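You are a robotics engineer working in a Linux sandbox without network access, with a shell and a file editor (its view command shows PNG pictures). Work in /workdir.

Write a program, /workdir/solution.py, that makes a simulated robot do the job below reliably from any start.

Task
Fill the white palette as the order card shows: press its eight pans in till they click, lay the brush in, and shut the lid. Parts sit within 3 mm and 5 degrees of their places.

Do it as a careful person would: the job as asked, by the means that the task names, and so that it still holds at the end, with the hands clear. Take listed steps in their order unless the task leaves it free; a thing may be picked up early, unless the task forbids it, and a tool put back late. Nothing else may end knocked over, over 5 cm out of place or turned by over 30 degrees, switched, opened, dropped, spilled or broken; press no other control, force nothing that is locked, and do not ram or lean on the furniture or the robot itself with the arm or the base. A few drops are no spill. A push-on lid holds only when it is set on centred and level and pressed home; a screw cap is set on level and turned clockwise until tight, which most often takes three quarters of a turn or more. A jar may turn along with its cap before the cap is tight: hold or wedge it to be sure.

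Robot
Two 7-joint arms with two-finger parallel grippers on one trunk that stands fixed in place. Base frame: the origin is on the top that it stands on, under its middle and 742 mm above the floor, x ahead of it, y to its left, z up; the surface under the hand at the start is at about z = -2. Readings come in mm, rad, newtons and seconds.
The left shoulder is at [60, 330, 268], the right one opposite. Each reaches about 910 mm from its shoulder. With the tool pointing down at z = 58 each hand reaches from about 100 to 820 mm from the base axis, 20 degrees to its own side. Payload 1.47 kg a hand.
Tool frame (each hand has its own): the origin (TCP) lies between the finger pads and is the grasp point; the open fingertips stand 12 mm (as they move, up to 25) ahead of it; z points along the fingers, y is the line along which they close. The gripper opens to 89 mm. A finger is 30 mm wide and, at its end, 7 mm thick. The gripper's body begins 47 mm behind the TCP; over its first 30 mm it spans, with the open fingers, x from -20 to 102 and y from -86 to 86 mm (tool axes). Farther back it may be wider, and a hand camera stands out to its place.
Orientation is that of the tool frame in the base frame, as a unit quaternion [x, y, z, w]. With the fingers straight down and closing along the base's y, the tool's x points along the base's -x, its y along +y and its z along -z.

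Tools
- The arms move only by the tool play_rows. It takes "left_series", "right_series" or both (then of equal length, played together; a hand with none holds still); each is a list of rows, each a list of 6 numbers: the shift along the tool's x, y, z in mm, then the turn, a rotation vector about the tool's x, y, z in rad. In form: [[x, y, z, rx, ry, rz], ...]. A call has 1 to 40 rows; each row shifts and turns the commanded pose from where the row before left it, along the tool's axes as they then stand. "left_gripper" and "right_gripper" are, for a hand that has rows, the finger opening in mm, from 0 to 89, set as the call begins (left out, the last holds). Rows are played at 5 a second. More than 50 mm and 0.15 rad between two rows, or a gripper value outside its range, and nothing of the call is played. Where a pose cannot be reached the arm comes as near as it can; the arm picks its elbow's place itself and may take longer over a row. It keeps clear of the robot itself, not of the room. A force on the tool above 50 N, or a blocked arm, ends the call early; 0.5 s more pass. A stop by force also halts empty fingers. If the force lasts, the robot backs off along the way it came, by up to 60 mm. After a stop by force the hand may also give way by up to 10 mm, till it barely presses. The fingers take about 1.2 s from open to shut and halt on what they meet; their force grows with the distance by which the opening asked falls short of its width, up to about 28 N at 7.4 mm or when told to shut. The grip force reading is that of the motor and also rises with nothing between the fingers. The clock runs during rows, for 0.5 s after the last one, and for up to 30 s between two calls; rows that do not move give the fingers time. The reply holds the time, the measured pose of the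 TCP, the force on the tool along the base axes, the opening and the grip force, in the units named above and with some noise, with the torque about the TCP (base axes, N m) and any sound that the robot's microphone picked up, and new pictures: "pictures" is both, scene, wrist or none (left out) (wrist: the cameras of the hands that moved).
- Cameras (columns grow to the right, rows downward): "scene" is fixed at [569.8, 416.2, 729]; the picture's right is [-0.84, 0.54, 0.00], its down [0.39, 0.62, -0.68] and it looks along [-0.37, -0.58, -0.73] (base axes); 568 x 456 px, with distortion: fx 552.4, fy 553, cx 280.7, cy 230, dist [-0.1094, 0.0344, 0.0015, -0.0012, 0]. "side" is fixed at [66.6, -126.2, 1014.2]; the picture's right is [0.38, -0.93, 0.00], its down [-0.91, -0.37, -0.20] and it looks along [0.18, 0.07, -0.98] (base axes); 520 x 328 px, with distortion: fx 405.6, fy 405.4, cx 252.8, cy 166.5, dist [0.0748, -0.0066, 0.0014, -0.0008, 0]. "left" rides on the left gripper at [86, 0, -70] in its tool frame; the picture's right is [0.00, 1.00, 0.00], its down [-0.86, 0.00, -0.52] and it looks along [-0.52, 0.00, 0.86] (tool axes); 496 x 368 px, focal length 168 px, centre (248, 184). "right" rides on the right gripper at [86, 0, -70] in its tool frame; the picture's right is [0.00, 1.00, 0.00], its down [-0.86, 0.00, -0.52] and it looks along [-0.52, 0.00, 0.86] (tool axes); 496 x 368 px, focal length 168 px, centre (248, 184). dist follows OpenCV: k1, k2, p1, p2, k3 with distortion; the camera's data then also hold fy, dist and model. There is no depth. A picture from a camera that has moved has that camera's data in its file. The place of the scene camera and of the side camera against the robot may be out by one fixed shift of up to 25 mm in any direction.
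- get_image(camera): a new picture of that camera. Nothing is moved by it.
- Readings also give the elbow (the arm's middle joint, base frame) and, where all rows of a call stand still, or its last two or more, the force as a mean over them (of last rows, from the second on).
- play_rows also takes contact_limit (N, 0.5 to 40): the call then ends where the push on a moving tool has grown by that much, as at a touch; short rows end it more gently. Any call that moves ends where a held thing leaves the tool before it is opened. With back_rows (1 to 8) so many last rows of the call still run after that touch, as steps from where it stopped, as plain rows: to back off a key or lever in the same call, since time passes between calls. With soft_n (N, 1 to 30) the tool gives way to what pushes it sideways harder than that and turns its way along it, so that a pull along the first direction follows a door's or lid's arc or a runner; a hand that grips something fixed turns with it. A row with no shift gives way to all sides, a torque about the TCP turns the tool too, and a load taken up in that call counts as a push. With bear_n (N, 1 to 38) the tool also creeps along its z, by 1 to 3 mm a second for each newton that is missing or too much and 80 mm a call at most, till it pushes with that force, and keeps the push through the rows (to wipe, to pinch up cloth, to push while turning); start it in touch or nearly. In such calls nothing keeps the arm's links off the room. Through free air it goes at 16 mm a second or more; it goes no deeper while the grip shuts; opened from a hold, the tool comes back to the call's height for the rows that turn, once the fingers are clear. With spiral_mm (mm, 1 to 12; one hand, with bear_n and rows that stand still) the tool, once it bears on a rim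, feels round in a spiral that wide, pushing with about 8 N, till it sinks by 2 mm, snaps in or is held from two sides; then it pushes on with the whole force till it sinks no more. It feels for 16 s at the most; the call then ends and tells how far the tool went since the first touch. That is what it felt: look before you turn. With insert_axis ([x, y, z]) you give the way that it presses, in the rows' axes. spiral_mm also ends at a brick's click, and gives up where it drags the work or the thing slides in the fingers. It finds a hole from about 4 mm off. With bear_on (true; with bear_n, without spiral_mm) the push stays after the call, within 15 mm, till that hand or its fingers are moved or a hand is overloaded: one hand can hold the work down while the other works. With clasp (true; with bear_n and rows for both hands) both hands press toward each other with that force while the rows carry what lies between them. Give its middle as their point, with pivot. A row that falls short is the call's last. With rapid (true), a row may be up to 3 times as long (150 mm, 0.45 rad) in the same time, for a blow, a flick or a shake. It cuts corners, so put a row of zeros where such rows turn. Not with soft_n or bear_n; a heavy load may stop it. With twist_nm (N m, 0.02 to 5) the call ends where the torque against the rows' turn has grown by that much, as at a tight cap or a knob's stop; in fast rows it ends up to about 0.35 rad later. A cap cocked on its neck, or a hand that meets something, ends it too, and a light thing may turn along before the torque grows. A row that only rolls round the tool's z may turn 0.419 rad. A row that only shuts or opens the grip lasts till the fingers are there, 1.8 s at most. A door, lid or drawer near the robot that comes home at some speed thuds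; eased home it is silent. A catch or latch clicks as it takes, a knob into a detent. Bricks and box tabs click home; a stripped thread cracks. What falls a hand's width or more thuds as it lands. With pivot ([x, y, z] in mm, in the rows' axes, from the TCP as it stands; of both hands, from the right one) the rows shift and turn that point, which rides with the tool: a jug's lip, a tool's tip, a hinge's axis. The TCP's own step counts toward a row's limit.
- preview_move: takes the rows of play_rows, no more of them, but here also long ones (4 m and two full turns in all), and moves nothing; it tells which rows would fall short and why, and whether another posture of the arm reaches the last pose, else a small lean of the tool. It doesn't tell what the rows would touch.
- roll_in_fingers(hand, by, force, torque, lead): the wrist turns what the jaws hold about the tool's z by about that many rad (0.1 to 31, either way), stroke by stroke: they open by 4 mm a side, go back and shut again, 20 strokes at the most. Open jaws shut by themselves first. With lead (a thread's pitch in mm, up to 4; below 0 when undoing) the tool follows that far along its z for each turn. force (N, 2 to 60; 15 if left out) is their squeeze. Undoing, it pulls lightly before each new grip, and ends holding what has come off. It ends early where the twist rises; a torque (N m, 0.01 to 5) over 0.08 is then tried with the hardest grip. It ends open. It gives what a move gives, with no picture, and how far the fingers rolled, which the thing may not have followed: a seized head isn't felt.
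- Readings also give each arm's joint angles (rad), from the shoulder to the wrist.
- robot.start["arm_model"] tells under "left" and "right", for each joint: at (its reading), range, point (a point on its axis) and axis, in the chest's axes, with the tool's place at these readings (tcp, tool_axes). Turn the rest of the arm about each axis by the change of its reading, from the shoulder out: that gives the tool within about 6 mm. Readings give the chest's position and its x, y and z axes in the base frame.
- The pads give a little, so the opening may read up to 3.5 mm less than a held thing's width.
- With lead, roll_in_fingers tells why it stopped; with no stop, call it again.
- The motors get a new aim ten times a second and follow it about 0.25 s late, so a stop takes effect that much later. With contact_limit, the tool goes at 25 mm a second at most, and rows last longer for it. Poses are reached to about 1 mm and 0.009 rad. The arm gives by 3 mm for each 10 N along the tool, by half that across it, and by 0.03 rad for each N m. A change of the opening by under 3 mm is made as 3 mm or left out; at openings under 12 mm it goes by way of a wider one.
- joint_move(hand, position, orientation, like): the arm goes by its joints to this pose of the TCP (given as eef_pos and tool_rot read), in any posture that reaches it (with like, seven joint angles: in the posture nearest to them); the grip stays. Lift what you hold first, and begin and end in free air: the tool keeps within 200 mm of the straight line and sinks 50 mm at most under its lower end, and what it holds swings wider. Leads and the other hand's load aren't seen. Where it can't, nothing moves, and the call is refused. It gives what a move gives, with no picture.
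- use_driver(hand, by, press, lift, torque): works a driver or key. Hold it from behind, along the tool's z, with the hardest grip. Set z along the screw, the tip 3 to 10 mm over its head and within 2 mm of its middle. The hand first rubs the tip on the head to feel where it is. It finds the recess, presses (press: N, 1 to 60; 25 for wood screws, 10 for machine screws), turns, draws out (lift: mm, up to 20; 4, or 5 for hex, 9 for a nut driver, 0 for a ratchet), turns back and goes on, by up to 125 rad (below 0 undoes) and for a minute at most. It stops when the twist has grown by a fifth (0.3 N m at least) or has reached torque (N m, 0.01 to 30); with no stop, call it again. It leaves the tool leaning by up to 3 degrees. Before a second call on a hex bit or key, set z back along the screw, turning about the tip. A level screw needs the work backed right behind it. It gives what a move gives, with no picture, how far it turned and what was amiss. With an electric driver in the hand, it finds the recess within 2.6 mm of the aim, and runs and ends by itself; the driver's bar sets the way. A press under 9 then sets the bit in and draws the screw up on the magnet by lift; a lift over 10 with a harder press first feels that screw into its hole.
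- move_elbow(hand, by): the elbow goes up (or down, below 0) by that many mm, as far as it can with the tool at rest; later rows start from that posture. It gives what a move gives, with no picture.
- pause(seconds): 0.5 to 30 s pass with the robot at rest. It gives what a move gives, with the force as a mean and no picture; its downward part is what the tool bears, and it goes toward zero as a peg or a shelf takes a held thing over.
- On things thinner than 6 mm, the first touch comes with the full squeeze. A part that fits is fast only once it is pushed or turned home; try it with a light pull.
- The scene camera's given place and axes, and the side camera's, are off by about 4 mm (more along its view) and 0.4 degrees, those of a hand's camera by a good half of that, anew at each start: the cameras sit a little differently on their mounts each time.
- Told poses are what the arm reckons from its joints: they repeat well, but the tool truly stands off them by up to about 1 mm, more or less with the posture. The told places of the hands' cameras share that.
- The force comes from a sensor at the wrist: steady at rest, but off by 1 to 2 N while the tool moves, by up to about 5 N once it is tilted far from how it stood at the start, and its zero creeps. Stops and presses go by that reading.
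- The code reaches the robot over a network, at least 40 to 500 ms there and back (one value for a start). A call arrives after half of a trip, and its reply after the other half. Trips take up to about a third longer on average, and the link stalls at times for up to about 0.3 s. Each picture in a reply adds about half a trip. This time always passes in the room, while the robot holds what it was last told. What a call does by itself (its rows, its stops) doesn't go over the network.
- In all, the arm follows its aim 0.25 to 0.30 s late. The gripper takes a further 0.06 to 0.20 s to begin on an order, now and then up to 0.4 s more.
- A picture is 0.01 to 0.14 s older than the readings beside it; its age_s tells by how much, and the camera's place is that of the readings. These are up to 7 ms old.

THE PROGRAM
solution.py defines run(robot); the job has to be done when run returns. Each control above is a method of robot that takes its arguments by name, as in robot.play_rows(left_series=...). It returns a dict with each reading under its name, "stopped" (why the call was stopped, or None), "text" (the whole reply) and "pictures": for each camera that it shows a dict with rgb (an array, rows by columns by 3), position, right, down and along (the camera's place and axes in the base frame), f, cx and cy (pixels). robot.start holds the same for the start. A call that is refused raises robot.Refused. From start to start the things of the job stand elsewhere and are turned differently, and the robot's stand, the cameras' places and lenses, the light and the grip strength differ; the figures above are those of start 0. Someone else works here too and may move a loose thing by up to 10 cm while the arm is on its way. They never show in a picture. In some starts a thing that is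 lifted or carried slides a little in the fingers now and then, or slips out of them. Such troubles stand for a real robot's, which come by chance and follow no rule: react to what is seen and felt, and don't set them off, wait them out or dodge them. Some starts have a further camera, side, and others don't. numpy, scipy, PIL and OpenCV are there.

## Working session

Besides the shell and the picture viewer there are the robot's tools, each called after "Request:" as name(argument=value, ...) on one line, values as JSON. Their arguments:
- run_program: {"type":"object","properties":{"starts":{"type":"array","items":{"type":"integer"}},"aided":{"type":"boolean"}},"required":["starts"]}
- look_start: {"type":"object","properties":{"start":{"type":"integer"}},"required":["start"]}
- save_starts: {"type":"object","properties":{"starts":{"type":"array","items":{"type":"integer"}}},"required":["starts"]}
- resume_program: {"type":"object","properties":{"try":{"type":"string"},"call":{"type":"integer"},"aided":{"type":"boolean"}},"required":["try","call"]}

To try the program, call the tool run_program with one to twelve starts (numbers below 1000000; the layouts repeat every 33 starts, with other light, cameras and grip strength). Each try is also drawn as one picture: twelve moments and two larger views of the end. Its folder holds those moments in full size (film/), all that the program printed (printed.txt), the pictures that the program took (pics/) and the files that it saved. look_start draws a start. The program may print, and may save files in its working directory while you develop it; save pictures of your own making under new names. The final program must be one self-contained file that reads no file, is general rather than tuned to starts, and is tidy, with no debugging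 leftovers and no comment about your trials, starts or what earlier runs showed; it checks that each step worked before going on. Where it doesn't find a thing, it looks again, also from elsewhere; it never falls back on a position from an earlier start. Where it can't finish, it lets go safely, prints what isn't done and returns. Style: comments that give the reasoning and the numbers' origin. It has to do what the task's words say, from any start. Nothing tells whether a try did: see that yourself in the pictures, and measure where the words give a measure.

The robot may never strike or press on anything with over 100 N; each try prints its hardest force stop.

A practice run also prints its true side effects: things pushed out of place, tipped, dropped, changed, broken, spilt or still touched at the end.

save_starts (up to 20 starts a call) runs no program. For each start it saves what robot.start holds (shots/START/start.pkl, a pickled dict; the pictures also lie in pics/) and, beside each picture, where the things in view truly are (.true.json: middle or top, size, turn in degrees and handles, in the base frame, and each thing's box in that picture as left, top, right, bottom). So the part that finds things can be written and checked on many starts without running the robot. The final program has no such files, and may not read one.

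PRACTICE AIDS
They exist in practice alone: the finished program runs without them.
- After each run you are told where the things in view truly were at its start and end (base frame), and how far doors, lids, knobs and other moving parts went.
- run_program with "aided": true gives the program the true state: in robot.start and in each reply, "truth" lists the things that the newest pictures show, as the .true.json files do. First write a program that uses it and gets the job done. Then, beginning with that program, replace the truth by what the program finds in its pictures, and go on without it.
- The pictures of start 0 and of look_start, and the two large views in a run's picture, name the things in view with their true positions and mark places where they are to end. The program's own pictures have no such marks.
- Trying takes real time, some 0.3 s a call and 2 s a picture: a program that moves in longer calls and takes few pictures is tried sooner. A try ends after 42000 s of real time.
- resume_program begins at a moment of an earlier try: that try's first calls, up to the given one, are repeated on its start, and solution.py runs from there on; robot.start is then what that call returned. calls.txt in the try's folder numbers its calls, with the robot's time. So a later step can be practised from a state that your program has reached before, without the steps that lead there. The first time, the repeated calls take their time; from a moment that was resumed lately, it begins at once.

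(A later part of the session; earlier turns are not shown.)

```bash
cd /workdir; mkdir -p dev tmp; cat > dev/common.py <<'E'
import json,glob,pickle,numpy as np,cv2
def truth(s):
    T={}
    for f in glob.glob(f'/workdir/shots/{s}/pics/*.true.json'):
        for t in json.load(open(f))['things']: T[t['name']]=t
    return T
def start(s): return pickle.load(open(f'/workdir/shots/{s}/start.pkl','rb'))
def save(p,rgb): cv2.imwrite(p,np.ascontiguousarray(rgb[...,::-1]) if rgb.ndim==3 else rgb)
def tile(ims,n):
    h=max(i.shape[0] for i in ims); w=max(i.shape[1] for i in ims)
    r=(len(ims)+n-1)//n
    o=np.zeros((r*h,n*w,3),np.uint8)
    for k,i in enumerate(ims):
        if i.ndim==2: i=np.dstack([i]*3)
        o[k//n*h:k//n*h+i.shape[0],k%n*w:k%n*w+i.shape[1]]=i
    return o
E
cd dev; python3 -c "
from common import *
for s in range(40):
    T=truth(s); d=start(s)
    print('==',s,list(d['pictures']),d['left_eef_pos'],d['right_eef_pos'],d['pictures']['scene']['position'],d['pictures']['scene']['rgb'].shape,d['pictures']['left']['rgb'].shape,d['pictures']['left']['f'],d['chest position'])
    for n,t in T.items():
        if 'pan' in n and 'eyesh' in n: continue
        print('  ',n,{k:v for k,v in t.items() if k not in('name','box','tilt','moves')})
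    print('  ',[(n.split()[0],int(t['centre'][0]),int(t['centre'][1])) for n,t in T.items() if 'eyesh' in n], set(tuple(t['size']) for n,t in T.items() if 'eyesh' in n))
" > ../tmp/summary.txt; head -c 22000 ../tmp/summary.txt
```

```text
== 0 ['scene', 'right', 'left', 'side'] [461.8, -32.0, 292.6] [390.2, -531.0, 235.9] [569.8 416.2 729. ] (456, 568, 3) (368, 496, 3) 167.5 [0.0, -0.0, 268.0]
   refill palette {'centre': [289.0, -228.0, 4.0], 'size': [206.0, 92.0, 12.0], 'yaw': -176.0, 'foot_top_z': [-2.0, 10.0]}
   double brush {'centre': [52.0, -118.0, 4.0], 'size': [128.0, 12.0, 12.0], 'yaw': 77.0, 'foot_top_z': [-2.0, 10.0]}
   carton of brushes {'centre': [494.0, -601.0, 43.0], 'size': [190.0, 150.0, 90.0], 'yaw': -84.0, 'foot_top_z': [-2.0, 88.0]}
   order card {'centre': [581.0, -80.0, 131.0], 'size': [420.0, 193.0, 265.0], 'yaw': -85.0, 'foot_top_z': [-2.0, 264.0]}
   brush stand {'centre': [223.0, -469.0, 6.0], 'size': [70.0, 36.0, 15.0], 'yaw': -5.0, 'foot_top_z': [-2.0, 13.0]}
   refill palette lid {'centre': [295.0, -309.0, 41.0], 'handles': [[297.0, -338.0, 81.0]], 'axis': [1.0, 0.07, 0.0], 'pivot': [292.0, -275.0, 8.0], 'now': 125.8, 'shut_open': [0.0, 135.0]}
   [('white', 226, -122), ('pink', 88, -3), ('gold', 231, -19), ('orange', 134, -131), ('teal', 348, 65), ('brown', 172, -47), ('purple', 126, -236), ('black', 117, 221), ('green', 257, -361), ('blue', 220, 43)] {(20.0, 34.0, 10.0)}
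== 1 ['scene', 'right', 'left', 'side'] [389.5, 37.5, 275.0] [225.5, -694.5, 242.6] [ 593.1 -880.4  724.7] (456, 568, 3) (368, 496, 3) 167.5 [0.1, 0.0, 268.0]
   refill palette {'centre': [349.0, -101.0, 0.0], 'size': [206.0, 92.0, 12.0], 'yaw': 171.0, 'foot_top_z': [-6.0, 6.0]}
   double brush {'centre': [419.0, -581.0, 1.0], 'size': [128.0, 12.0, 12.0], 'yaw': 156.0, 'foot_top_z': [-9.0, 10.0]}
   brush stand {'centre': [345.0, -545.0, 1.0], 'size': [70.0, 36.0, 15.0], 'yaw': 7.0, 'foot_top_z': [-6.0, 9.0]}
   refill palette lid {'centre': [336.0, -181.0, 37.0], 'handles': [[332.0, -209.0, 76.0]], 'axis': [0.99, -0.15, 0.0], 'pivot': [341.0, -147.0, 3.0], 'now': 125.8, 'shut_open': [0.0, 135.0]}
   carton of empty palettes {'centre': [528.0, 312.0, 49.0], 'size': [240.0, 200.0, 110.0], 'yaw': -88.0, 'foot_top_z': [-6.0, 104.0]}
   order card {'centre': [632.0, -211.0, 127.0], 'size': [420.0, 193.0, 265.0], 'yaw': -80.0, 'foot_top_z': [-6.0, 259.0]}
   [('white', 284, -431), ('pink', 97, -7), ('gold', 254, 120), ('orange', 215, -463), ('teal', 317, 47), ('brown', 140, -178), ('purple', 196, -260), ('black', 196, -74), ('blue', 224, -10), ('green', 334, -401)] {(20.0, 34.0, 10.0)}
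== 2 ['scene', 'right', 'left', 'side'] [425.1, 273.5, 312.1] [441.4, -138.8, 280.6] [ 386.5 -757.5  611.4] (456, 568, 3) (368, 496, 3) 167.5 [-0.0, -0.1, 267.9]
   refill palette {'centre': [307.0, -30.0, -4.0], 'size': [206.0, 92.0, 12.0], 'yaw': 85.0, 'foot_top_z': [-10.0, 2.0]}
   double brush {'centre': [117.0, -213.0, -4.0], 'size': [128.0, 12.0, 12.0], 'yaw': -34.0, 'foot_top_z': [-10.0, 2.0]}
   order card {'centre': [603.0, -16.0, 123.0], 'size': [420.0, 193.0, 265.0], 'yaw': -79.0, 'foot_top_z': [-10.0, 256.0]}
   carton of empty palettes {'centre': [458.0, 452.0, 45.0], 'size': [240.0, 200.0, 110.0], 'yaw': -85.0, 'foot_top_z': [-10.0, 100.0]}
   refill palette lid {'centre': [227.0, -23.0, 33.0], 'handles': [[198.0, -21.0, 73.0]], 'axis': [-0.08, -1.0, 0.0], 'pivot': [260.0, -26.0, 0.0], 'now': 125.8, 'shut_open': [0.0, 135.0]}
   brush stand {'centre': [299.0, -384.0, -2.0], 'size': [70.0, 36.0, 15.0], 'yaw': 9.0, 'foot_top_z': [-10.0, 5.0]}
   carton of brushes {'centre': [593.0, -448.0, 35.0], 'size': [190.0, 150.0, 90.0], 'yaw': -70.0, 'foot_top_z': [-10.0, 80.0]}
   [('white', 89, 14), ('pink', 162, 57), ('gold', 309, 231), ('orange', 201, -316), ('teal', 357, 177), ('brown', 272, -224), ('purple', 213, -139), ('black', 182, -86), ('green', 190, -197)] {(20.0, 34.0, 10.0)}
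== 3 ['scene', 'right', 'left', 'side'] [443.8, 462.4, 231.3] [388.1, 51.9, 312.8] [ 387.1 -520.6  686.3] (456, 568, 3) (368, 496, 3) 167.5 [0.0, 0.0, 268.0]
   refill palette {'centre': [322.0, -35.0, 2.0], 'size': [206.0, 92.0, 12.0], 'yaw': -57.0, 'foot_top_z': [-4.0, 8.0]}
   double brush {'centre': [305.0, -228.0, 2.0], 'size': [128.0, 12.0, 12.0], 'yaw': -174.0, 'foot_top_z': [-4.0, 8.0]}
   carton of empty palettes {'centre': [652.0, 429.0, 51.0], 'size': [240.0, 200.0, 110.0], 'yaw': -109.0, 'foot_top_z': [-4.0, 106.0]}
   refill palette lid {'centre': [390.0, 8.0, 39.0], 'handles': [[414.0, 24.0, 79.0]], 'axis': [-0.54, 0.84, 0.0], 'pivot': [361.0, -10.0, 5.0], 'now': 125.8, 'shut_open': [0.0, 135.0]}
   order card {'centre': [581.0, 13.0, 129.0], 'size': [420.0, 193.0, 265.0], 'yaw': -105.0, 'foot_top_z': [-4.0, 261.0]}
   [('white', 201, 118), ('pink', 330, 188), ('gold', 137, 210), ('orange', 159, -89), ('teal', 244, 352), ('brown', 100, -11), ('purple', 269, 118), ('black', 319, 272), ('blue', 253, 235), ('green', 217, -169)] {(20.0, 34.0, 10.0)}
== 4 ['scene', 'right', 'left', 'side'] [460.4, -51.5, 252.0] [288.1, -418.0, 235.0] [410.2 465.6 609.7] (456, 568, 3) (368, 496, 3) 167.5 [-0.1, -0.1, 267.8]
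   refill palette {'centre': [340.0, -194.0, -3.0], 'size': [206.0, 92.0, 12.0], 'yaw': 142.0, 'foot_top_z': [-9.0, 3.0]}
   double brush {'centre': [419.0, -482.0, -3.0], 'size': [128.0, 12.0, 12.0], 'yaw': 44.0, 'foot_top_z': [-9.0, 4.0]}
   order card {'centre': [584.0, -57.0, 124.0], 'size': [420.0, 193.0, 265.0], 'yaw': -81.0, 'foot_top_z': [-9.0, 257.0]}
   refill palette lid {'centre': [290.0, -257.0, 34.0], 'handles': [[272.0, -280.0, 74.0]], 'axis': [0.79, -0.61, 0.0], 'pivot': [311.0, -231.0, 1.0], 'now': 125.8, 'shut_open': [0.0, 135.0]}
   brush stand {'centre': [415.0, -550.0, -1.0], 'size': [70.0, 36.0, 15.0], 'yaw': 16.0, 'foot_top_z': [-9.0, 6.0]}
   carton of empty palettes {'centre': [481.0, 293.0, 46.0], 'size': [240.0, 200.0, 110.0], 'yaw': -82.0, 'foot_top_z': [-9.0, 101.0]}
   [('white', 444, -399), ('pink', 288, 74), ('gold', 45, -138), ('orange', 155, -225), ('teal', 88, -65), ('brown', 255, -602), ('purple', 155, -461), ('black', 162, -102), ('green', 371, -438), ('blue', 216, -63)] {(20.0, 34.0, 10.0)}
== 5 ['scene', 'right', 'left', 'side'] [462.5, -14.7, 296.7] [68.9, -730.9, 293.2] [-43.5 267.2 766.6] (456, 568, 3) (368, 496, 3) 167.5 [0.0, 0.0, 268.1]
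   refill palette {'centre': [196.0, -192.0, 0.0], 'size': [206.0, 92.0, 12.0], 'yaw': 0.0, 'foot_top_z': [-6.0, 6.0]}
   double brush {'centre': [173.0, -385.0, 0.0], 'size': [128.0, 12.0, 12.0], 'yaw': -172.0, 'foot_top_z': [-6.0, 6.0]}
   order card {'centre': [548.0, -143.0, 127.0], 'size': [420.0, 193.0, 265.0], 'yaw': -78.0, 'foot_top_z': [-6.0, 259.0]}
   refill palette lid {'centre': [196.0, -111.0, 37.0], 'handles': [[196.0, -82.0, 77.0]], 'axis': [-1.0, 0.0, 0.0], 'pivot': [196.0, -145.0, 3.0], 'now': 125.8, 'shut_open': [0.0, 135.0]}
   carton of empty palettes {'centre': [459.0, 314.0, 49.0], 'size': [240.0, 200.0, 110.0], 'yaw': -82.0, 'foot_top_z': [-6.0, 104.0]}
   [('white', 295, -453), ('pink', 228, 16), ('gold', 31, -127), ('orange', 133, -74), ('teal', 304, -3), ('brown', 361, -212), ('purple', 240, -474), ('black', 93, 22), ('blue', 193, -40)] {(20.0, 34.0, 10.0)}
== 6 ['scene', 'right', 'left', 'side'] [444.7, 363.1, 311.9] [373.9, -117.2, 326.5] [  355.1 -1308.8  1119.7] (456, 568, 3) (368, 496, 3) 167.5 [0.1, -0.1, 268.0]
   refill palette {'centre': [276.0, 109.0, 1.0], 'size': [206.0, 92.0, 12.0], 'yaw': 3.0, 'foot_top_z': [-5.0, 7.0]}
   double brush {'centre': [411.0, -183.0, 1.0], 'size': [128.0, 12.0, 12.0], 'yaw': 102.0, 'foot_top_z': [-5.0, 7.0]}
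   carton of empty palettes {'centre': [489.0, 490.0, 50.0], 'size': [240.0, 200.0, 110.0], 'yaw': -91.0, 'foot_top_z': [-5.0, 105.0]}
   order card {'centre': [554.0, 109.0, 127.0], 'size': [420.0, 193.0, 265.0], 'yaw': -91.0, 'foot_top_z': [-5.0, 260.0]}
   refill palette lid {'centre': [272.0, 190.0, 37.0], 'handles': [[271.0, 219.0, 77.0]], 'axis': [-1.0, -0.04, 0.0], 'pivot': [274.0, 156.0, 4.0], 'now': 125.8, 'shut_open': [0.0, 135.0]}
   brush stand {'centre': [247.0, -326.0, 2.0], 'size': [70.0, 36.0, 15.0], 'yaw': 3.0, 'foot_top_z': [-5.0, 9.0]}
   carton of brushes {'centre': [533.0, -419.0, 40.0], 'size': [190.0, 150.0, 90.0], 'yaw': -76.0, 'foot_top_z': [-5.0, 85.0]}
   [('white', 208, -5), ('pink', 219, 232), ('gold', 127, 39), ('orange', 275, -6), ('teal', 276, 395), ('brown', 244, -130), ('purple', 345, -354), ('black', 22, 217), ('green', 265, -215)] {(20.0, 34.0, 10.0)}
== 7 ['scene', 'right', 'left', 'side'] [388.5, 47.3, 282.8] [430.1, -451.2, 312.6] [ 284.7 -838.4  638.7] (456, 568, 3) (368, 496, 3) 167.5 [0.1, -0.0, 268.0]
   refill palette {'centre': [132.0, -156.0, 2.0], 'size': [206.0, 92.0, 12.0], 'yaw': -67.0, 'foot_top_z': [-4.0, 8.0]}
   double brush {'centre': [343.0, -298.0, 2.0], 'size': [128.0, 12.0, 12.0], 'yaw': -96.0, 'foot_top_z': [-4.0, 8.0]}
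   carton of brushes {'centre': [550.0, -526.0, 41.0], 'size': [190.0, 150.0, 90.0], 'yaw': -77.0, 'foot_top_z': [-4.0, 86.0]}
   order card {'centre': [547.0, -125.0, 128.0], 'size': [420.0, 193.0, 265.0], 'yaw': -94.0, 'foot_top_z': [-4.0, 261.0]}
   refill palette lid {'centre': [206.0, -124.0, 38.0], 'handles': [[233.0, -113.0, 78.0]], 'axis': [-0.39, 0.92, 0.0], 'pivot': [176.0, -137.0, 5.0], 'now': 125.8, 'shut_open': [0.0, 135.0]}
   brush stand {'centre': [267.0, -424.0, 3.0], 'size': [70.0, 36.0, 15.0], 'yaw': 2.0, 'foot_top_z': [-4.0, 10.0]}
   [('white', 393, -320), ('pink', 118, 147), ('gold', 182, 303), ('orange', 271, -30), ('teal', 324, -136), ('brown', 242, 132), ('purple', 383, -75), ('black', 299, 57), ('blue', 208, 84), ('green', 289, -313)] {(20.0, 34.0, 10.0)}
== 8 ['scene', 'right', 'left', 'side'] [380.4, 412.5, 309.4] [457.6, 74.6, 239.9] [ 500.  1033.5 1028.9] (456, 568, 3) (368, 496, 3) 167.5 [0.0, -0.0, 267.9]
   refill palette {'centre': [377.0, 273.0, 4.0], 'size': [206.0, 92.0, 12.0], 'yaw': 116.0, 'foot_top_z': [-2.0, 10.0]}
   double brush {'centre': [132.0, 46.0, 4.0], 'size': [128.0, 12.0, 12.0], 'yaw': 62.0, 'foot_top_z': [-2.0, 10.0]}
   order card {'centre': [595.0, 5.0, 130.0], 'size': [420.0, 193.0, 265.0], 'yaw': -97.0, 'foot_top_z': [-2.0, 263.0]}
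   refill palette lid {'centre': [305.0, 237.0, 41.0], 'handles': [[279.0, 225.0, 80.0]], 'axis': [0.44, -0.9, 0.0], 'pivot': [335.0, 252.0, 7.0], 'now': 125.8, 'shut_open': [0.0, 135.0]}
   carton of empty palettes {'centre': [615.0, 549.0, 53.0], 'size': [240.0, 200.0, 110.0], 'yaw': -103.0, 'foot_top_z': [-2.0, 108.0]}
   brush stand {'centre': [200.0, -193.0, 5.0], 'size': [70.0, 36.0, 15.0], 'yaw': -9.0, 'foot_top_z': [-2.0, 12.0]}
   [('white', 190, -72), ('pink', 379, 95), ('gold', 136, 198), ('orange', 233, 62), ('teal', 273, 144), ('brown', 391, -71), ('purple', 92, -56), ('black', 216, 482), ('blue', 238, 317), ('green', 242, -89)] {(20.0, 34.0, 10.0)}
== 9 ['scene', 'right', 'left', 'side'] [416.1, 487.5, 287.6] [461.3, 38.8, 261.3] [ 386.9 -608.8  612. ] (456, 568, 3) (368, 496, 3) 167.5 [0.0, 0.1, 268.0]
   refill palette {'centre': [285.0, 184.0, 3.0], 'size': [206.0, 92.0, 12.0], 'yaw': -72.0, 'foot_top_z': [-3.0, 9.0]}
   double brush {'centre': [116.0, -238.0, 3.0], 'size': [128.0, 12.0, 12.0], 'yaw': -30.0, 'foot_top_z': [-3.0, 9.0]}
   refill palette lid {'centre': [362.0, 209.0, 40.0], 'handles': [[390.0, 218.0, 80.0]], 'axis': [-0.31, 0.95, 0.0], 'pivot': [330.0, 199.0, 7.0], 'now': 125.8, 'shut_open': [0.0, 135.0]}
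   order card {'centre': [591.0, 238.0, 130.0], 'size': [420.0, 193.0, 265.0], 'yaw': -104.0, 'foot_top_z': [-3.0, 263.0]}
   carton of empty palettes {'centre': [605.0, 609.0, 52.0], 'size': [240.0, 200.0, 110.0], 'yaw': -102.0, 'foot_top_z': [-3.0, 107.0]}
   carton of brushes {'centre': [472.0, -291.0, 42.0], 'size': [190.0, 150.0, 90.0], 'yaw': -87.0, 'foot_top_z': [-3.0, 87.0]}
   [('white', 194, 14), ('pink', 405, 450), ('gold', 217, 478), ('orange', 146, 174), ('teal', 294, 341), ('brown', 332, -64), ('purple', 340, 30), ('black', 325, 555), ('green', 249, -39), ('blue', 234, 367)] {(20.0, 34.0, 10.0)}
== 10 ['scene', 'right', 'left', 'side'] [363.7, 145.0, 327.7] [416.3, -202.0, 304.4] [708.9 367.7 740.5] (456, 568, 3) (368, 496, 3) 167.5 [0.2, -0.0, 268.0]
   refill palette {'centre': [263.0, -4.0, 2.0], 'size': [206.0, 92.0, 12.0], 'yaw': -13.0, 'foot_top_z': [-4.0, 8.0]}
   double brush {'centre': [312.0, -390.0, 2.0], 'size': [128.0, 12.0, 12.0], 'yaw': 78.0, 'foot_top_z': [-4.0, 8.0]}
   order card {'centre': [573.0, -86.0, 129.0], 'size': [420.0, 193.0, 265.0], 'yaw': -88.0, 'foot_top_z': [-4.0, 261.0]}
   refill palette lid {'centre': [281.0, 75.0, 39.0], 'handles': [[287.0, 103.0, 78.0]], 'axis': [-0.97, 0.23, 0.0], 'pivot': [273.0, 42.0, 5.0], 'now': 125.8, 'shut_open': [0.0, 135.0]}
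   brush stand {'centre': [196.0, -387.0, 3.0], 'size': [70.0, 36.0, 15.0], 'yaw': -10.0, 'foot_top_z': [-4.0, 11.0]}
   carton of empty palettes {'centre': [625.0, 348.0, 51.0], 'size': [240.0, 200.0, 110.0], 'yaw': -104.0, 'foot_top_z': [-4.0, 106.0]}
   [('white', 329, -288), ('pink', 35, 147), ('gold', 245, 176), ('orange', 141, -73), ('teal', 335, 287), ('brown', 102, -10), ('purple', 158, -201), ('black', 352, 157), ('blue', 243, 123), ('green', 240, -283)] {(20.0, 34.0, 10.0)}
== 11 ['scene', 'right', 'left', 'side'] [411.5, 491.7, 314.6] [460.5, 45.6, 252.2] [-218.1 -568.6 1185.8] (456, 568, 3) (368, 496, 3) 167.5 [-0.0, -0.1, 268.2]
   refill palette {'centre': [315.0, 198.0, 5.0], 'size': [206.0, 92.0, 12.0], 'yaw': -171.0, 'foot_top_z': [-1.0, 11.0]}
   double brush {'centre': [225.0, -97.0, 15.0], 'size': [128.0, 12.0, 12.0], 'yaw': 46.0, 'foot_top_z': [8.0, 22.0]}
   order card {'centre': [584.0, 100.0, 132.0], 'size': [420.0, 193.0, 265.0], 'yaw': -90.0, 'foot_top_z': [-1.0, 265.0]}
   refill palette lid {'centre': [327.0, 118.0, 42.0], 'handles': [[332.0, 89.0, 82.0]], 'axis': [0.99, 0.15, 0.0], 'pivot': [322.0, 151.0, 9.0], 'now': 125.8, 'shut_open': [0.0, 135.0]}
   carton of empty palettes {'centre': [523.0, 593.0, 54.0], 'size': [240.0, 200.0, 110.0], 'yaw': -95.0, 'foot_top_z': [-1.0, 109.0]}
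   carton of brushes {'centre': [494.0, -317.0, 44.0], 'size': [190.0, 150.0, 90.0], 'yaw': -80.0, 'foot_top_z': [-1.0, 89.0]}
   [('white', 341, 79), ('pink', 206, 394), ('gold', 44, 175), ('orange', 368, 301), ('teal', 160, 255), ('brown', 245, 16), ('purple', 315, -273), ('black', 213, 456), ('green', 233, -92), ('blue', 182, 310)] {(20.0, 34.0, 10.0)}
== 12 ['scene', 'right', 'left', 'side'] [379.1, 96.8, 295.0] [392.0, -328.6, 304.7] [  298.  -1084.9   924.4] (456, 568, 3) (368, 496, 3) 167.5 [0.0, 0.0, 268.0]
   refill palette {'centre': [335.0, -81.0, 0.0], 'size': [206.0, 92.0, 12.0], 'yaw': -175.0, 'foot_top_z': [-6.0, 6.0]}
   double brush {'centre': [267.0, -484.0, 0.0], 'size': [128.0, 12.0, 12.0], 'yaw': -11.0, 'foot_top_z': [-9.0, 8.0]}
   refill palette lid {'centre': [342.0, -161.0, 37.0], 'handles': [[345.0, -190.0, 77.0]], 'axis': [1.0, 0.09, 0.0], 'pivot': [339.0, -128.0, 3.0], 'now': 125.8, 'shut_open': [0.0, 135.0]}
   brush stand {'centre': [363.0, -470.0, 1.0], 'size': [70.0, 36.0, 15.0], 'yaw': 20.0, 'foot_top_z': [-6.0, 9.0]}
   order card {'centre': [596.0, -62.0, 127.0], 'size': [420.0, 193.0, 265.0], 'yaw': -90.0, 'foot_top_z': [-6.0, 259.0]}
   carton of brushes {'centre': [530.0, -564.0, 39.0], 'size': [190.0, 150.0, 90.0], 'yaw': -78.0, 'foot_top_z': [-6.0, 84.0]}
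   [('white', 413, -221), ('pink', 215, 161), ('gold', 113, 86), ('orange', 257, -187), ('teal', 381, 83), ('brown', 95, -181), ('purple', 182, -151), ('black', 332, 205), ('green', 273, -347), ('blue', 199, 53)] {(20.0, 34.0, 10.0)}
== 13 ['scene', 'right', 'left', 'side'] [406.3, 495.9, 255.3] [454.1, 87.9, 295.7] [700.2 639.1 731.9] (456, 568, 3) (368, 496, 3) 167.5 [0.1, 0.1, 268.1]
   refill palette {'centre': [397.0, 230.0, -3.0], 'size': [206.0, 92.0, 12.0], 'yaw': 78.0, 'foot_top_z': [-9.0, 3.0]}
   double brush {'centre': [307.0, 67.0, -3.0], 'size': [128.0, 12.0, 12.0], 'yaw': -27.0, 'foot_top_z': [-9.0, 3.0]}
   order card {'centre': [606.0, 100.0, 123.0], 'size': [420.0, 193.0, 265.0], 'yaw': -92.0, 'foot_top_z': [-9.0, 256.0]}
   refill palette lid {'centre': [318.0, 247.0, 33.0], 'handles': [[290.0, 253.0, 73.0]], 'axis': [-0.21, -0.98, 0.0], 'pivot': [351.0, 240.0, 0.0], 'now': 125.8, 'shut_open': [0.0, 135.0]}
   carton of empty palettes {'centre': [673.0, 585.0, 46.0], 'size': [240.0, 200.0, 110.0], 'yaw': -104.0, 'foot_top_z': [-9.0, 101.0]}
   brush stand {'centre': [245.0, -151.0, -2.0], 'size': [70.0, 36.0, 15.0], 'yaw': -10.0, 'foot_top_z': [-9.0, 5.0]}
   [('white', 317, -210), ('pink', 347, 433), ('gold', 391, 527), ('orange', 153, -108), ('teal', 212, 511), ('brown', 254, 208), ('purple', 149, 220), ('black', 286, 307), ('blue', 291, 359), ('green', 289, -47)] {(20.0, 34.0, 10.0)}
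== 14 ['scene', 'right', 'left', 'side'] [385.7, -67.6, 306.2] [68.2, -730.6, 307.0] [381.2 443.9 733.7] (456, 568, 3) (368, 496, 3) 167.5 [0.1, 0.0, 267.9]
   refill palette {'centre': [316.0, -245.0, 5.0], 'size': [206.0, 92.0, 12.0], 'yaw': 36.0, 'foot_top_z': [-1.0, 11.0]}
   double brush {'centre': [125.0, -506.0, 5.0], 'size': [128.0, 12.0, 12.0], 'yaw': -57.0, 'foot_top_z': [-1.0, 11.0]}
   order card {'centre': [532.0, -54.0, 132.0], 'size': [420.0, 193.0, 265.0], 'yaw': -72.0, 'foot_top_z': [-1.0, 264.0]}
   refill palette lid {'centre': [269.0, -179.0, 42.0], 'handles': [[252.0, -156.0, 82.0]], 'axis': [-0.81, -0.59, 0.0], 'pivot': [289.0, -207.0, 8.0], 'now': 125.8, 'shut_open': [0.0, 135.0]}
   brush stand {'centre': [326.0, -527.0, 6.0], 'size': [70.0, 36.0, 15.0], 'yaw': 15.0, 'foot_top_z': [-1.0, 14.0]}
   [('white', 156, -603), ('pink', 126, -205), ('gold', 180, -156), ('orange', 434, -471), ('teal', 31, 146), ('brown', 152, -376), ('purple', 194, -491), ('black', 96, -91), ('blue', 155, -44)] {(20.0, 34.0, 10.0)}
== 15 ['scene', 'right', 'left', 'side'] [389.2, 509.5, 306.8] [385.6, 67.8, 333.5] [ 338.1 -782.3  963. ] (456, 568, 3) (368, 496, 3) 167.5 [-0.1, -0.1, 268.0]
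   refill palette {'centre': [358.0, 123.0, 1.0], 'size': [206.0, 92.0, 12.0], 'yaw': -91.0, 'foot_top_z': [-5.0, 7.0]}
   double brush {'centre': [176.0, 4.0, 1.0], 'size': [128.0, 12.0, 12.0], 'yaw': -4.0, 'foot_top_z': [-5.0, 7.0]}
   refill palette lid {'centre': [438.0, 121.0, 37.0], 'handles': [[467.0, 121.0, 77.0]], 'axis': [0.02, 1.0, 0.0], 'pivot': [405.0, 122.0, 4.0], 'now': 125.8, 'shut_open': [0.0, 135.0]}
   order card {'centre': [592.0, 197.0, 127.0], 'size': [420.0, 193.0, 265.0], 'yaw': -105.0, 'foot_top_z': [-5.0, 260.0]}
   carton of empty palettes {'centre': [645.0, 561.0, 50.0], 'size': [240.0, 200.0, 110.0], 'yaw': -106.0, 'foot_top_z': [-5.0, 105.0]}
   brush stand {'centre': [189.0, -157.0, 2.0], 'size': [70.0, 36.0, 15.0], 'yaw': -12.0, 'foot_top_z': [-5.0, 9.0]}
   [('white', 99, -197), ('pink', 334, 394), ('gold', 280, 498), ('orange', 162, -64), ('teal', 174, 176), ('brown', 290, -98), ('purple', 248, 83), ('black', 347, 514), ('blue', 255, 351), ('green', 237, -55)] {(20.0, 34.0, 10.0)}
== 16 ['scene', 'right', 'left', 'side'] [366.4, 137.8, 331.9] [368.4, -132.1, 309.4] [-393.2  314.   609.5] (456, 568, 3) (368, 496, 3) 167.5 [0.2, -0.1, 268.1]
   refill palette {'centre': [425.0, -105.0, -3.0], 'size': [206.0, 92.0, 12.0], 'yaw': -85.0, 'foot_top_z': [-9.0, 3.0]}
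   double brush {'centre': [164.0, -215.0, -3.0], 'size': [128.0, 12.0, 12.0], 'yaw': 167.0, 'foot_top_z': [-9.0, 3.0]}
   refill palette lid {'centre': [505.0, -99.0, 34.0], 'handles': [[534.0, -97.0, 74.0]], 'axis': [-0.08, 1.0, 0.0], 'pivot': [471.0, -102.0, 0.0], 'now': 125.8, 'shut_open': [0.0, 135.0]}
   order card {'centre': [594.0, 28.0, 124.0], 'size': [420.0, 193.0, 265.0], 'yaw': -74.0, 'foot_top_z': [-9.0, 256.0]}
   brush stand {'centre': [322.0, -403.0, -2.0], 'size': [70.0, 36.0, 15.0], 'yaw': 9.0, 'foot_top_z': [-9.0, 6.0]}
   carton of empty palettes {'centre': [480.0, 433.0, 46.0], 'size': [240.0, 200.0, 110.0], 'yaw': -85.0, 'foot_top_z': [-9.0, 101.0]}
   [('white', 101, 26), ('pink', 228, -16), ('gold', 201, 269), ('orange', 308, -35), ('teal', 107, 182), ('brown', 331, -470), ('purple', 205, -284), ('black', 260, 57), ('green', 329, -291), ('blue', 196, 93)] {(20.0, 34.0, 10.0)}
== 17 ['scene', 'right', 'left', 'side'] [421.4, 482.9, 236.9] [462.4, 26.5, 306.9] [ -79.4 -223.5  869.7] (456, 568, 3) (368, 496, 3) 167.5 [-0.1, -0.3, 267.8]
   refill palette {'centre': [268.0, 144.0, -1.0], 'size': [206.0, 92.0, 12.0], 'yaw': 112.0, 'foot_top_z': [-7.0, 5.0]}
   double brush {'centre': [30.0, -109.0, -1.0], 'size': [128.0, 12.0, 12.0], 'yaw': 157.0, 'foot_top_z': [-7.0, 5.0]}
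   carton of empty palettes {'centre': [591.0, 584.0, 48.0], 'size': [240.0, 200.0, 110.0], 'yaw': -99.0, 'foot_top_z': [-7.0, 103.0]}
   order card {'centre': [620.0, 215.0, 125.0], 'size': [420.0, 193.0, 265.0], 'yaw': -96.0, 'foot_top_z': [-7.0, 258.0]}
   refill palette lid {'centre': [193.0, 115.0, 35.0], 'handles': [[166.0, 104.0, 75.0]], 'axis': [0.37, -0.93, 0.0], 'pivot': [224.0, 127.0, 2.0], 'now': 125.8, 'shut_open': [0.0, 135.0]}
   carton of brushes {'centre': [501.0, -322.0, 38.0], 'size': [190.0, 150.0, 90.0], 'yaw': -84.0, 'foot_top_z': [-7.0, 83.0]}
   [('white', 347, -143), ('pink', 440, 273), ('gold', 287, 399), ('orange', 433, 52), ('teal', 137, 230), ('brown', 184, 2), ('purple', 106, -53), ('black', 243, 532), ('blue', 232, 324), ('green', 266, -81)] {(20.0, 34.0, 10.0)}
== 18 ['scene', 'right', 'left', 'side'] [431.6, 314.5, 259.4] [382.7, -82.5, 308.2] [-393.2 -564.3 1085.8] (456, 568, 3) (368, 496, 3) 167.5 [-0.3, 0.2, 268.0]
   refill palette {'centre': [168.0, 85.0, 5.0], 'size': [206.0, 92.0, 12.0], 'yaw': -18.0, 'foot_top_z': [-1.0, 11.0]}
   double brush {'centre': [319.0, -55.0, 5.0], 'size': [128.0, 12.0, 12.0], 'yaw': -162.0, 'foot_top_z': [-1.0, 11.0]}
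   carton of empty palettes {'centre': [573.0, 429.0, 54.0], 'size': [240.0, 200.0, 110.0], 'yaw': -101.0, 'foot_top_z': [-1.0, 109.0]}
   order card {'centre': [582.0, 3.0, 132.0], 'size': [420.0, 193.0, 265.0], 'yaw': -98.0, 'foot_top_z': [-1.0, 265.0]}
   r
```

```bash
cd /workdir/dev; python3 -c "
from common import *
for s in range(40):
    d=start(s); P=d['pictures']
    print(s,list(P))
    t=tile([P[k]['rgb'] for k in P],2)
    save(f'../tmp/s{s}.png',cv2.resize(t,None,fx=1.6,fy=1.6,interpolation=cv2.INTER_CUBIC))
" | tr '\n' ' '; grep -o "^   [a-z ]* {" ../tmp/summary.txt | sort | uniq -c
```

```text
0 ['scene', 'right', 'left', 'side'] 1 ['scene', 'right', 'left', 'side'] 2 ['scene', 'right', 'left', 'side'] 3 ['scene', 'right', 'left', 'side'] 4 ['scene', 'right', 'left', 'side'] 5 ['scene', 'right', 'left', 'side'] 6 ['scene', 'right', 'left', 'side'] 7 ['scene', 'right', 'left', 'side'] 8 ['scene', 'right', 'left', 'side'] 9 ['scene', 'right', 'left', 'side'] 10 ['scene', 'right', 'left', 'side'] 11 ['scene', 'right', 'left', 'side'] 12 ['scene', 'right', 'left', 'side'] 13 ['scene', 'right', 'left', 'side'] 14 ['scene', 'right', 'left', 'side'] 15 ['scene', 'right', 'left', 'side'] 16 ['scene', 'right', 'left', 'side'] 17 ['scene', 'right', 'left', 'side'] 18 ['scene', 'right', 'left', 'side'] 19 ['scene', 'right', 'left', 'side'] 20 ['scene', 'right', 'left', 'side'] 21 ['scene', 'right', 'left', 'side'] 22 ['scene', 'right', 'left', 'side'] 23 ['scene', 'right', 'left', 'side'] 24 ['scene', 'right', 'left', 'side'] 25 ['scene', 'right', 'left', 'side'] 26 ['scene', 'right', 'left', 'side'] 27 ['scene', 'right', 'left', 'side'] 28 ['scene', 'right', 'left', 'side'] 29 ['scene', 'right', 'left', 'side'] 30 ['scene', 'right', 'left', 'side'] 31 ['scene', 'right',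 'left', 'side'] 32 ['scene', 'right', 'left', 'side'] 33 ['scene', 'right', 'left', 'side'] 34 ['scene', 'right', 'left', 'side'] 35 ['scene', 'right', 'left', 'side'] 36 ['scene', 'right', 'left', 'side'] 37 ['scene', 'right', 'left', 'side'] 38 ['scene', 'right', 'left', 'side'] 39 ['scene', 'right', 'left', 'side']      29    brush stand {
     18    carton of brushes {
     32    carton of empty palettes {
     40    double brush {
     40    order card {
     40    refill palette lid {
     40    refill palette {
```

View /workdir/tmp/s0.png

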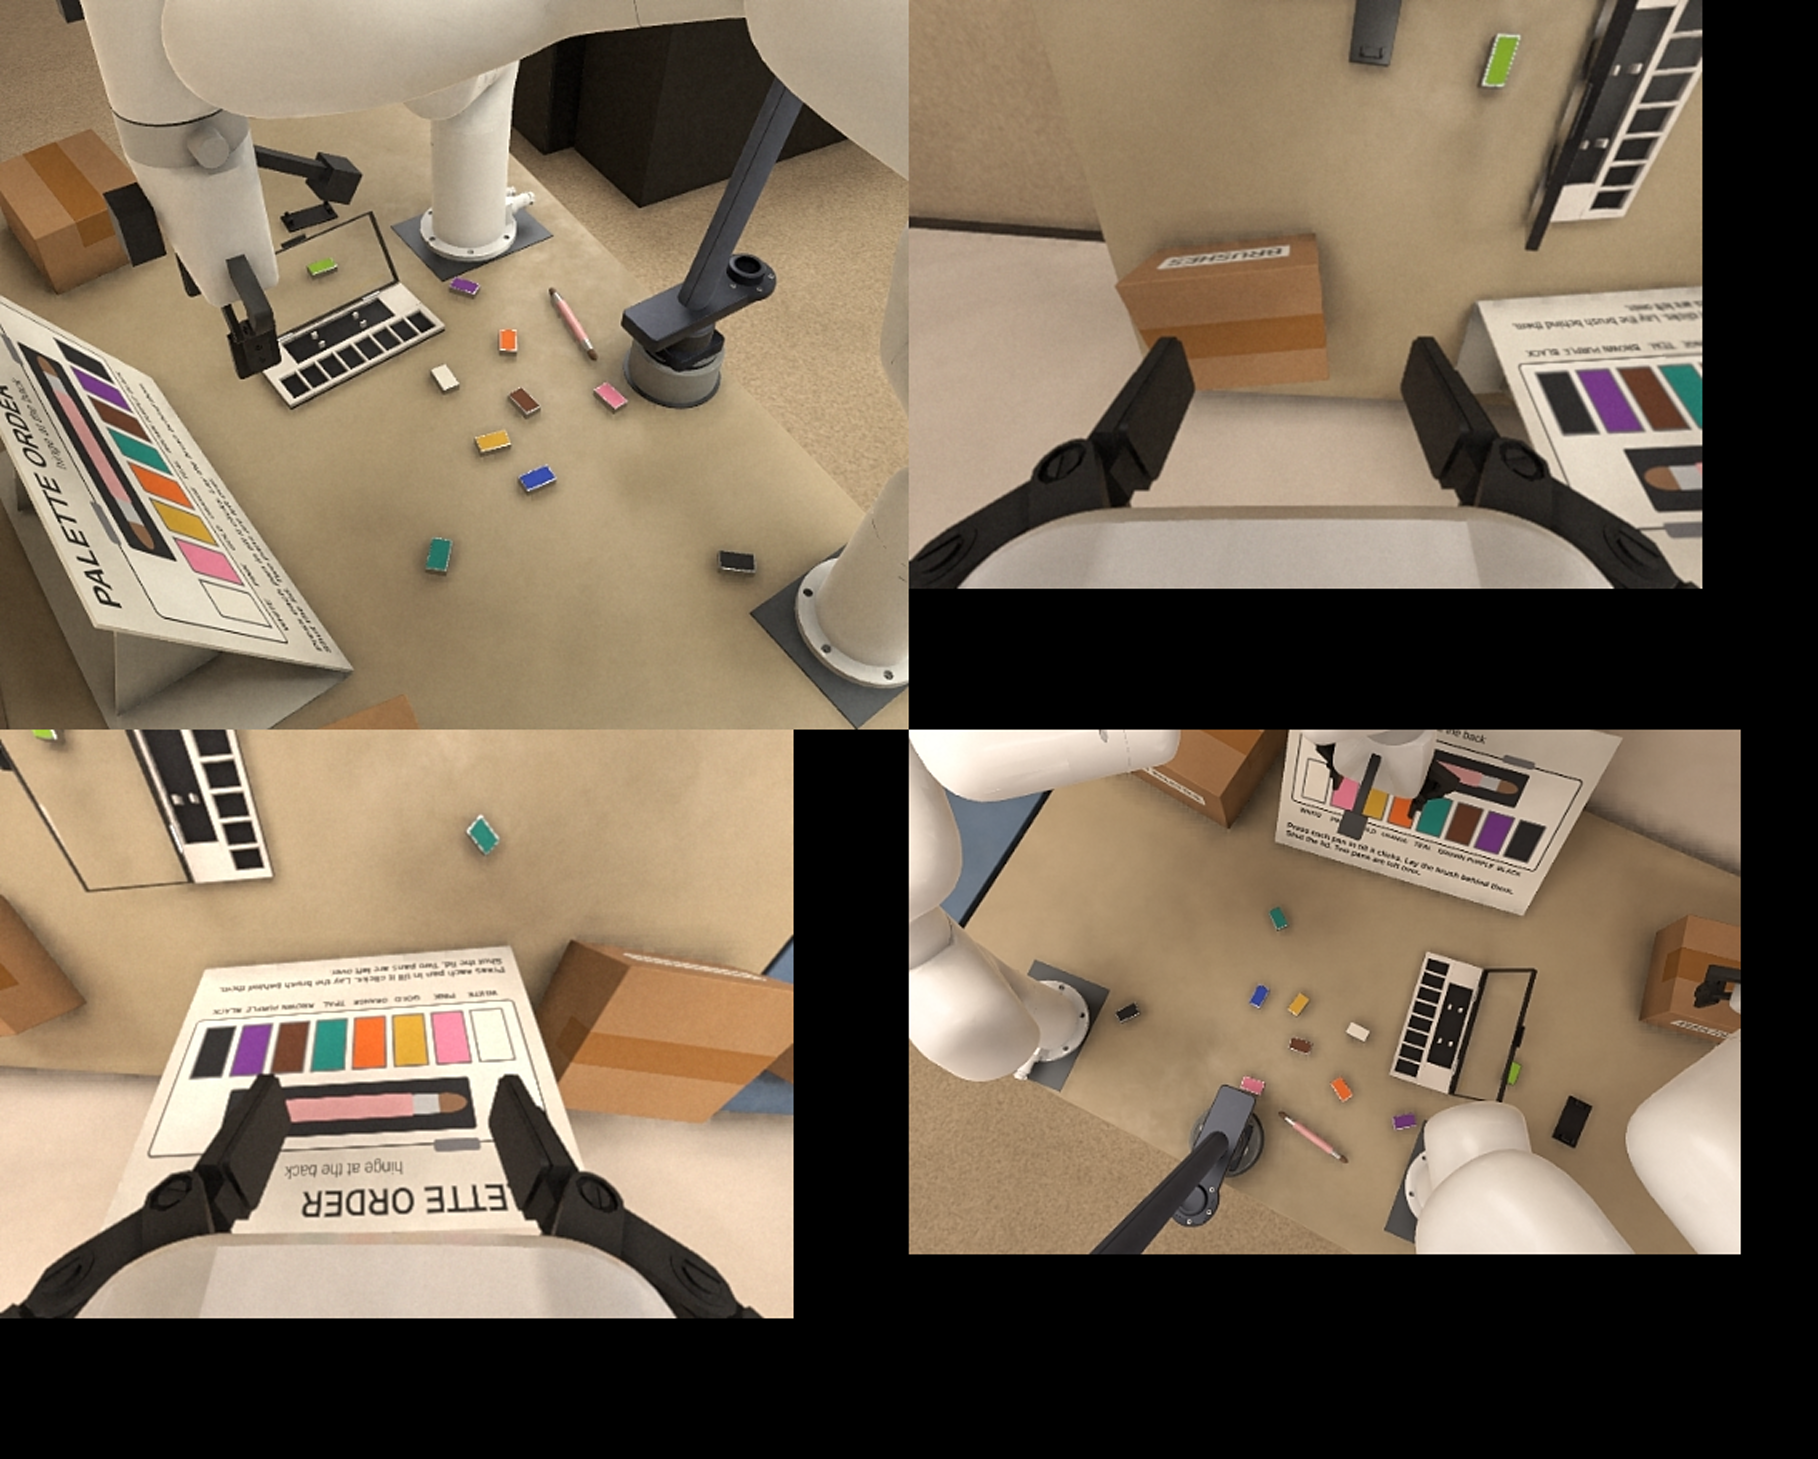

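View /workdir/tmp/s1.png

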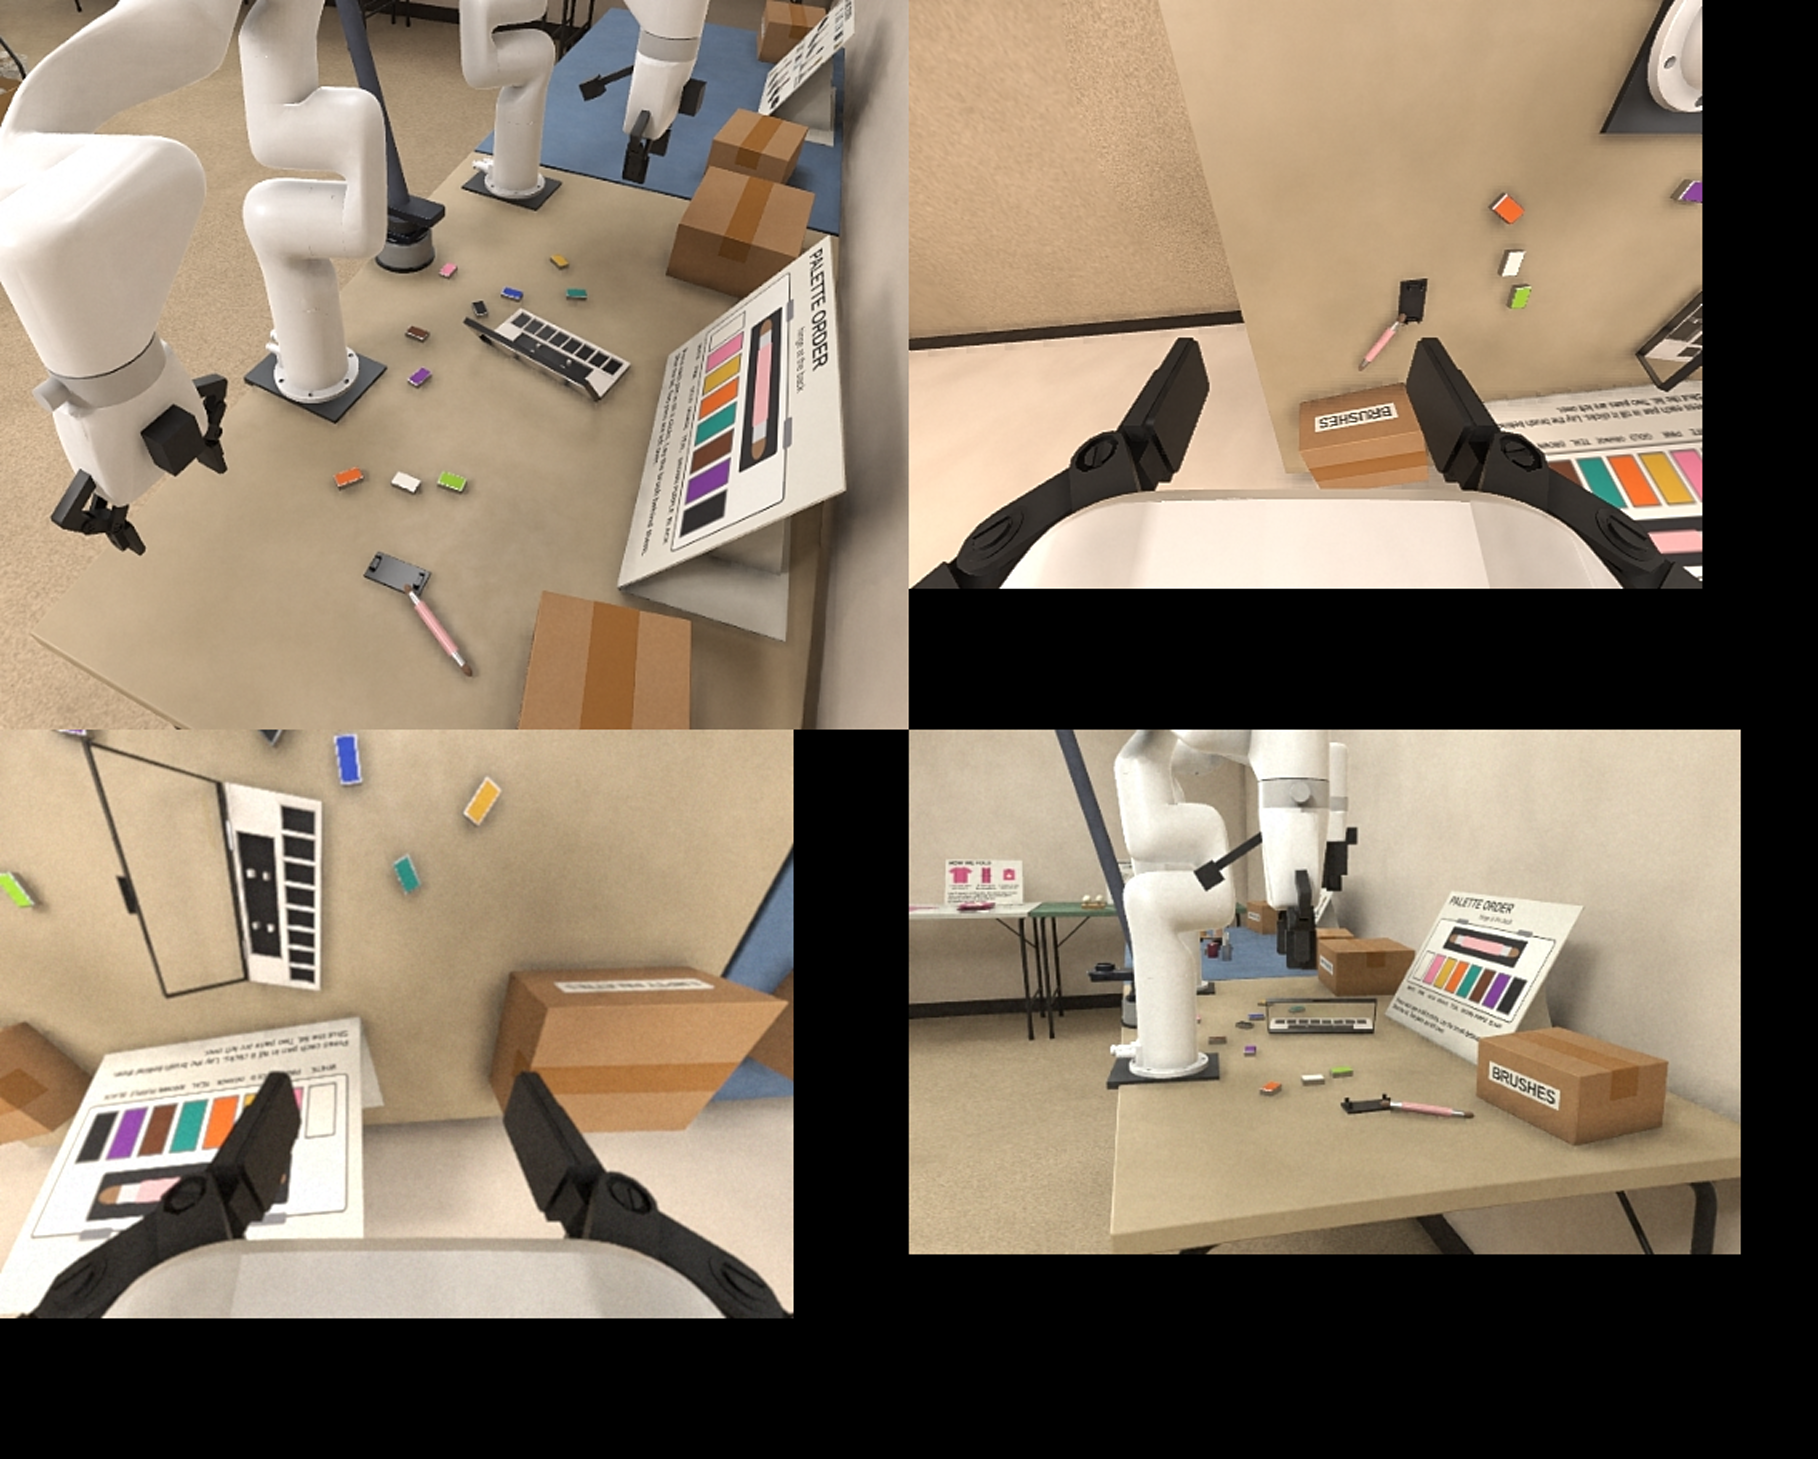

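```bash
cd /workdir/dev; python3 -c "
from common import *
for g in range(3):
    ims=[]
    for s in range(2+g*12,14+g*12):
        im=start(s)['pictures']['scene']['rgb'].copy(); im=cv2.resize(im,None,fx=.85,fy=.85,interpolation=cv2.INTER_AREA); cv2.putText(im,str(s),(5,25),0,.9,(255,0,0),2); ims.append(im)
    save(f'../tmp/g{g}.png',tile(ims,4))
"
```

```text
(no output)
```

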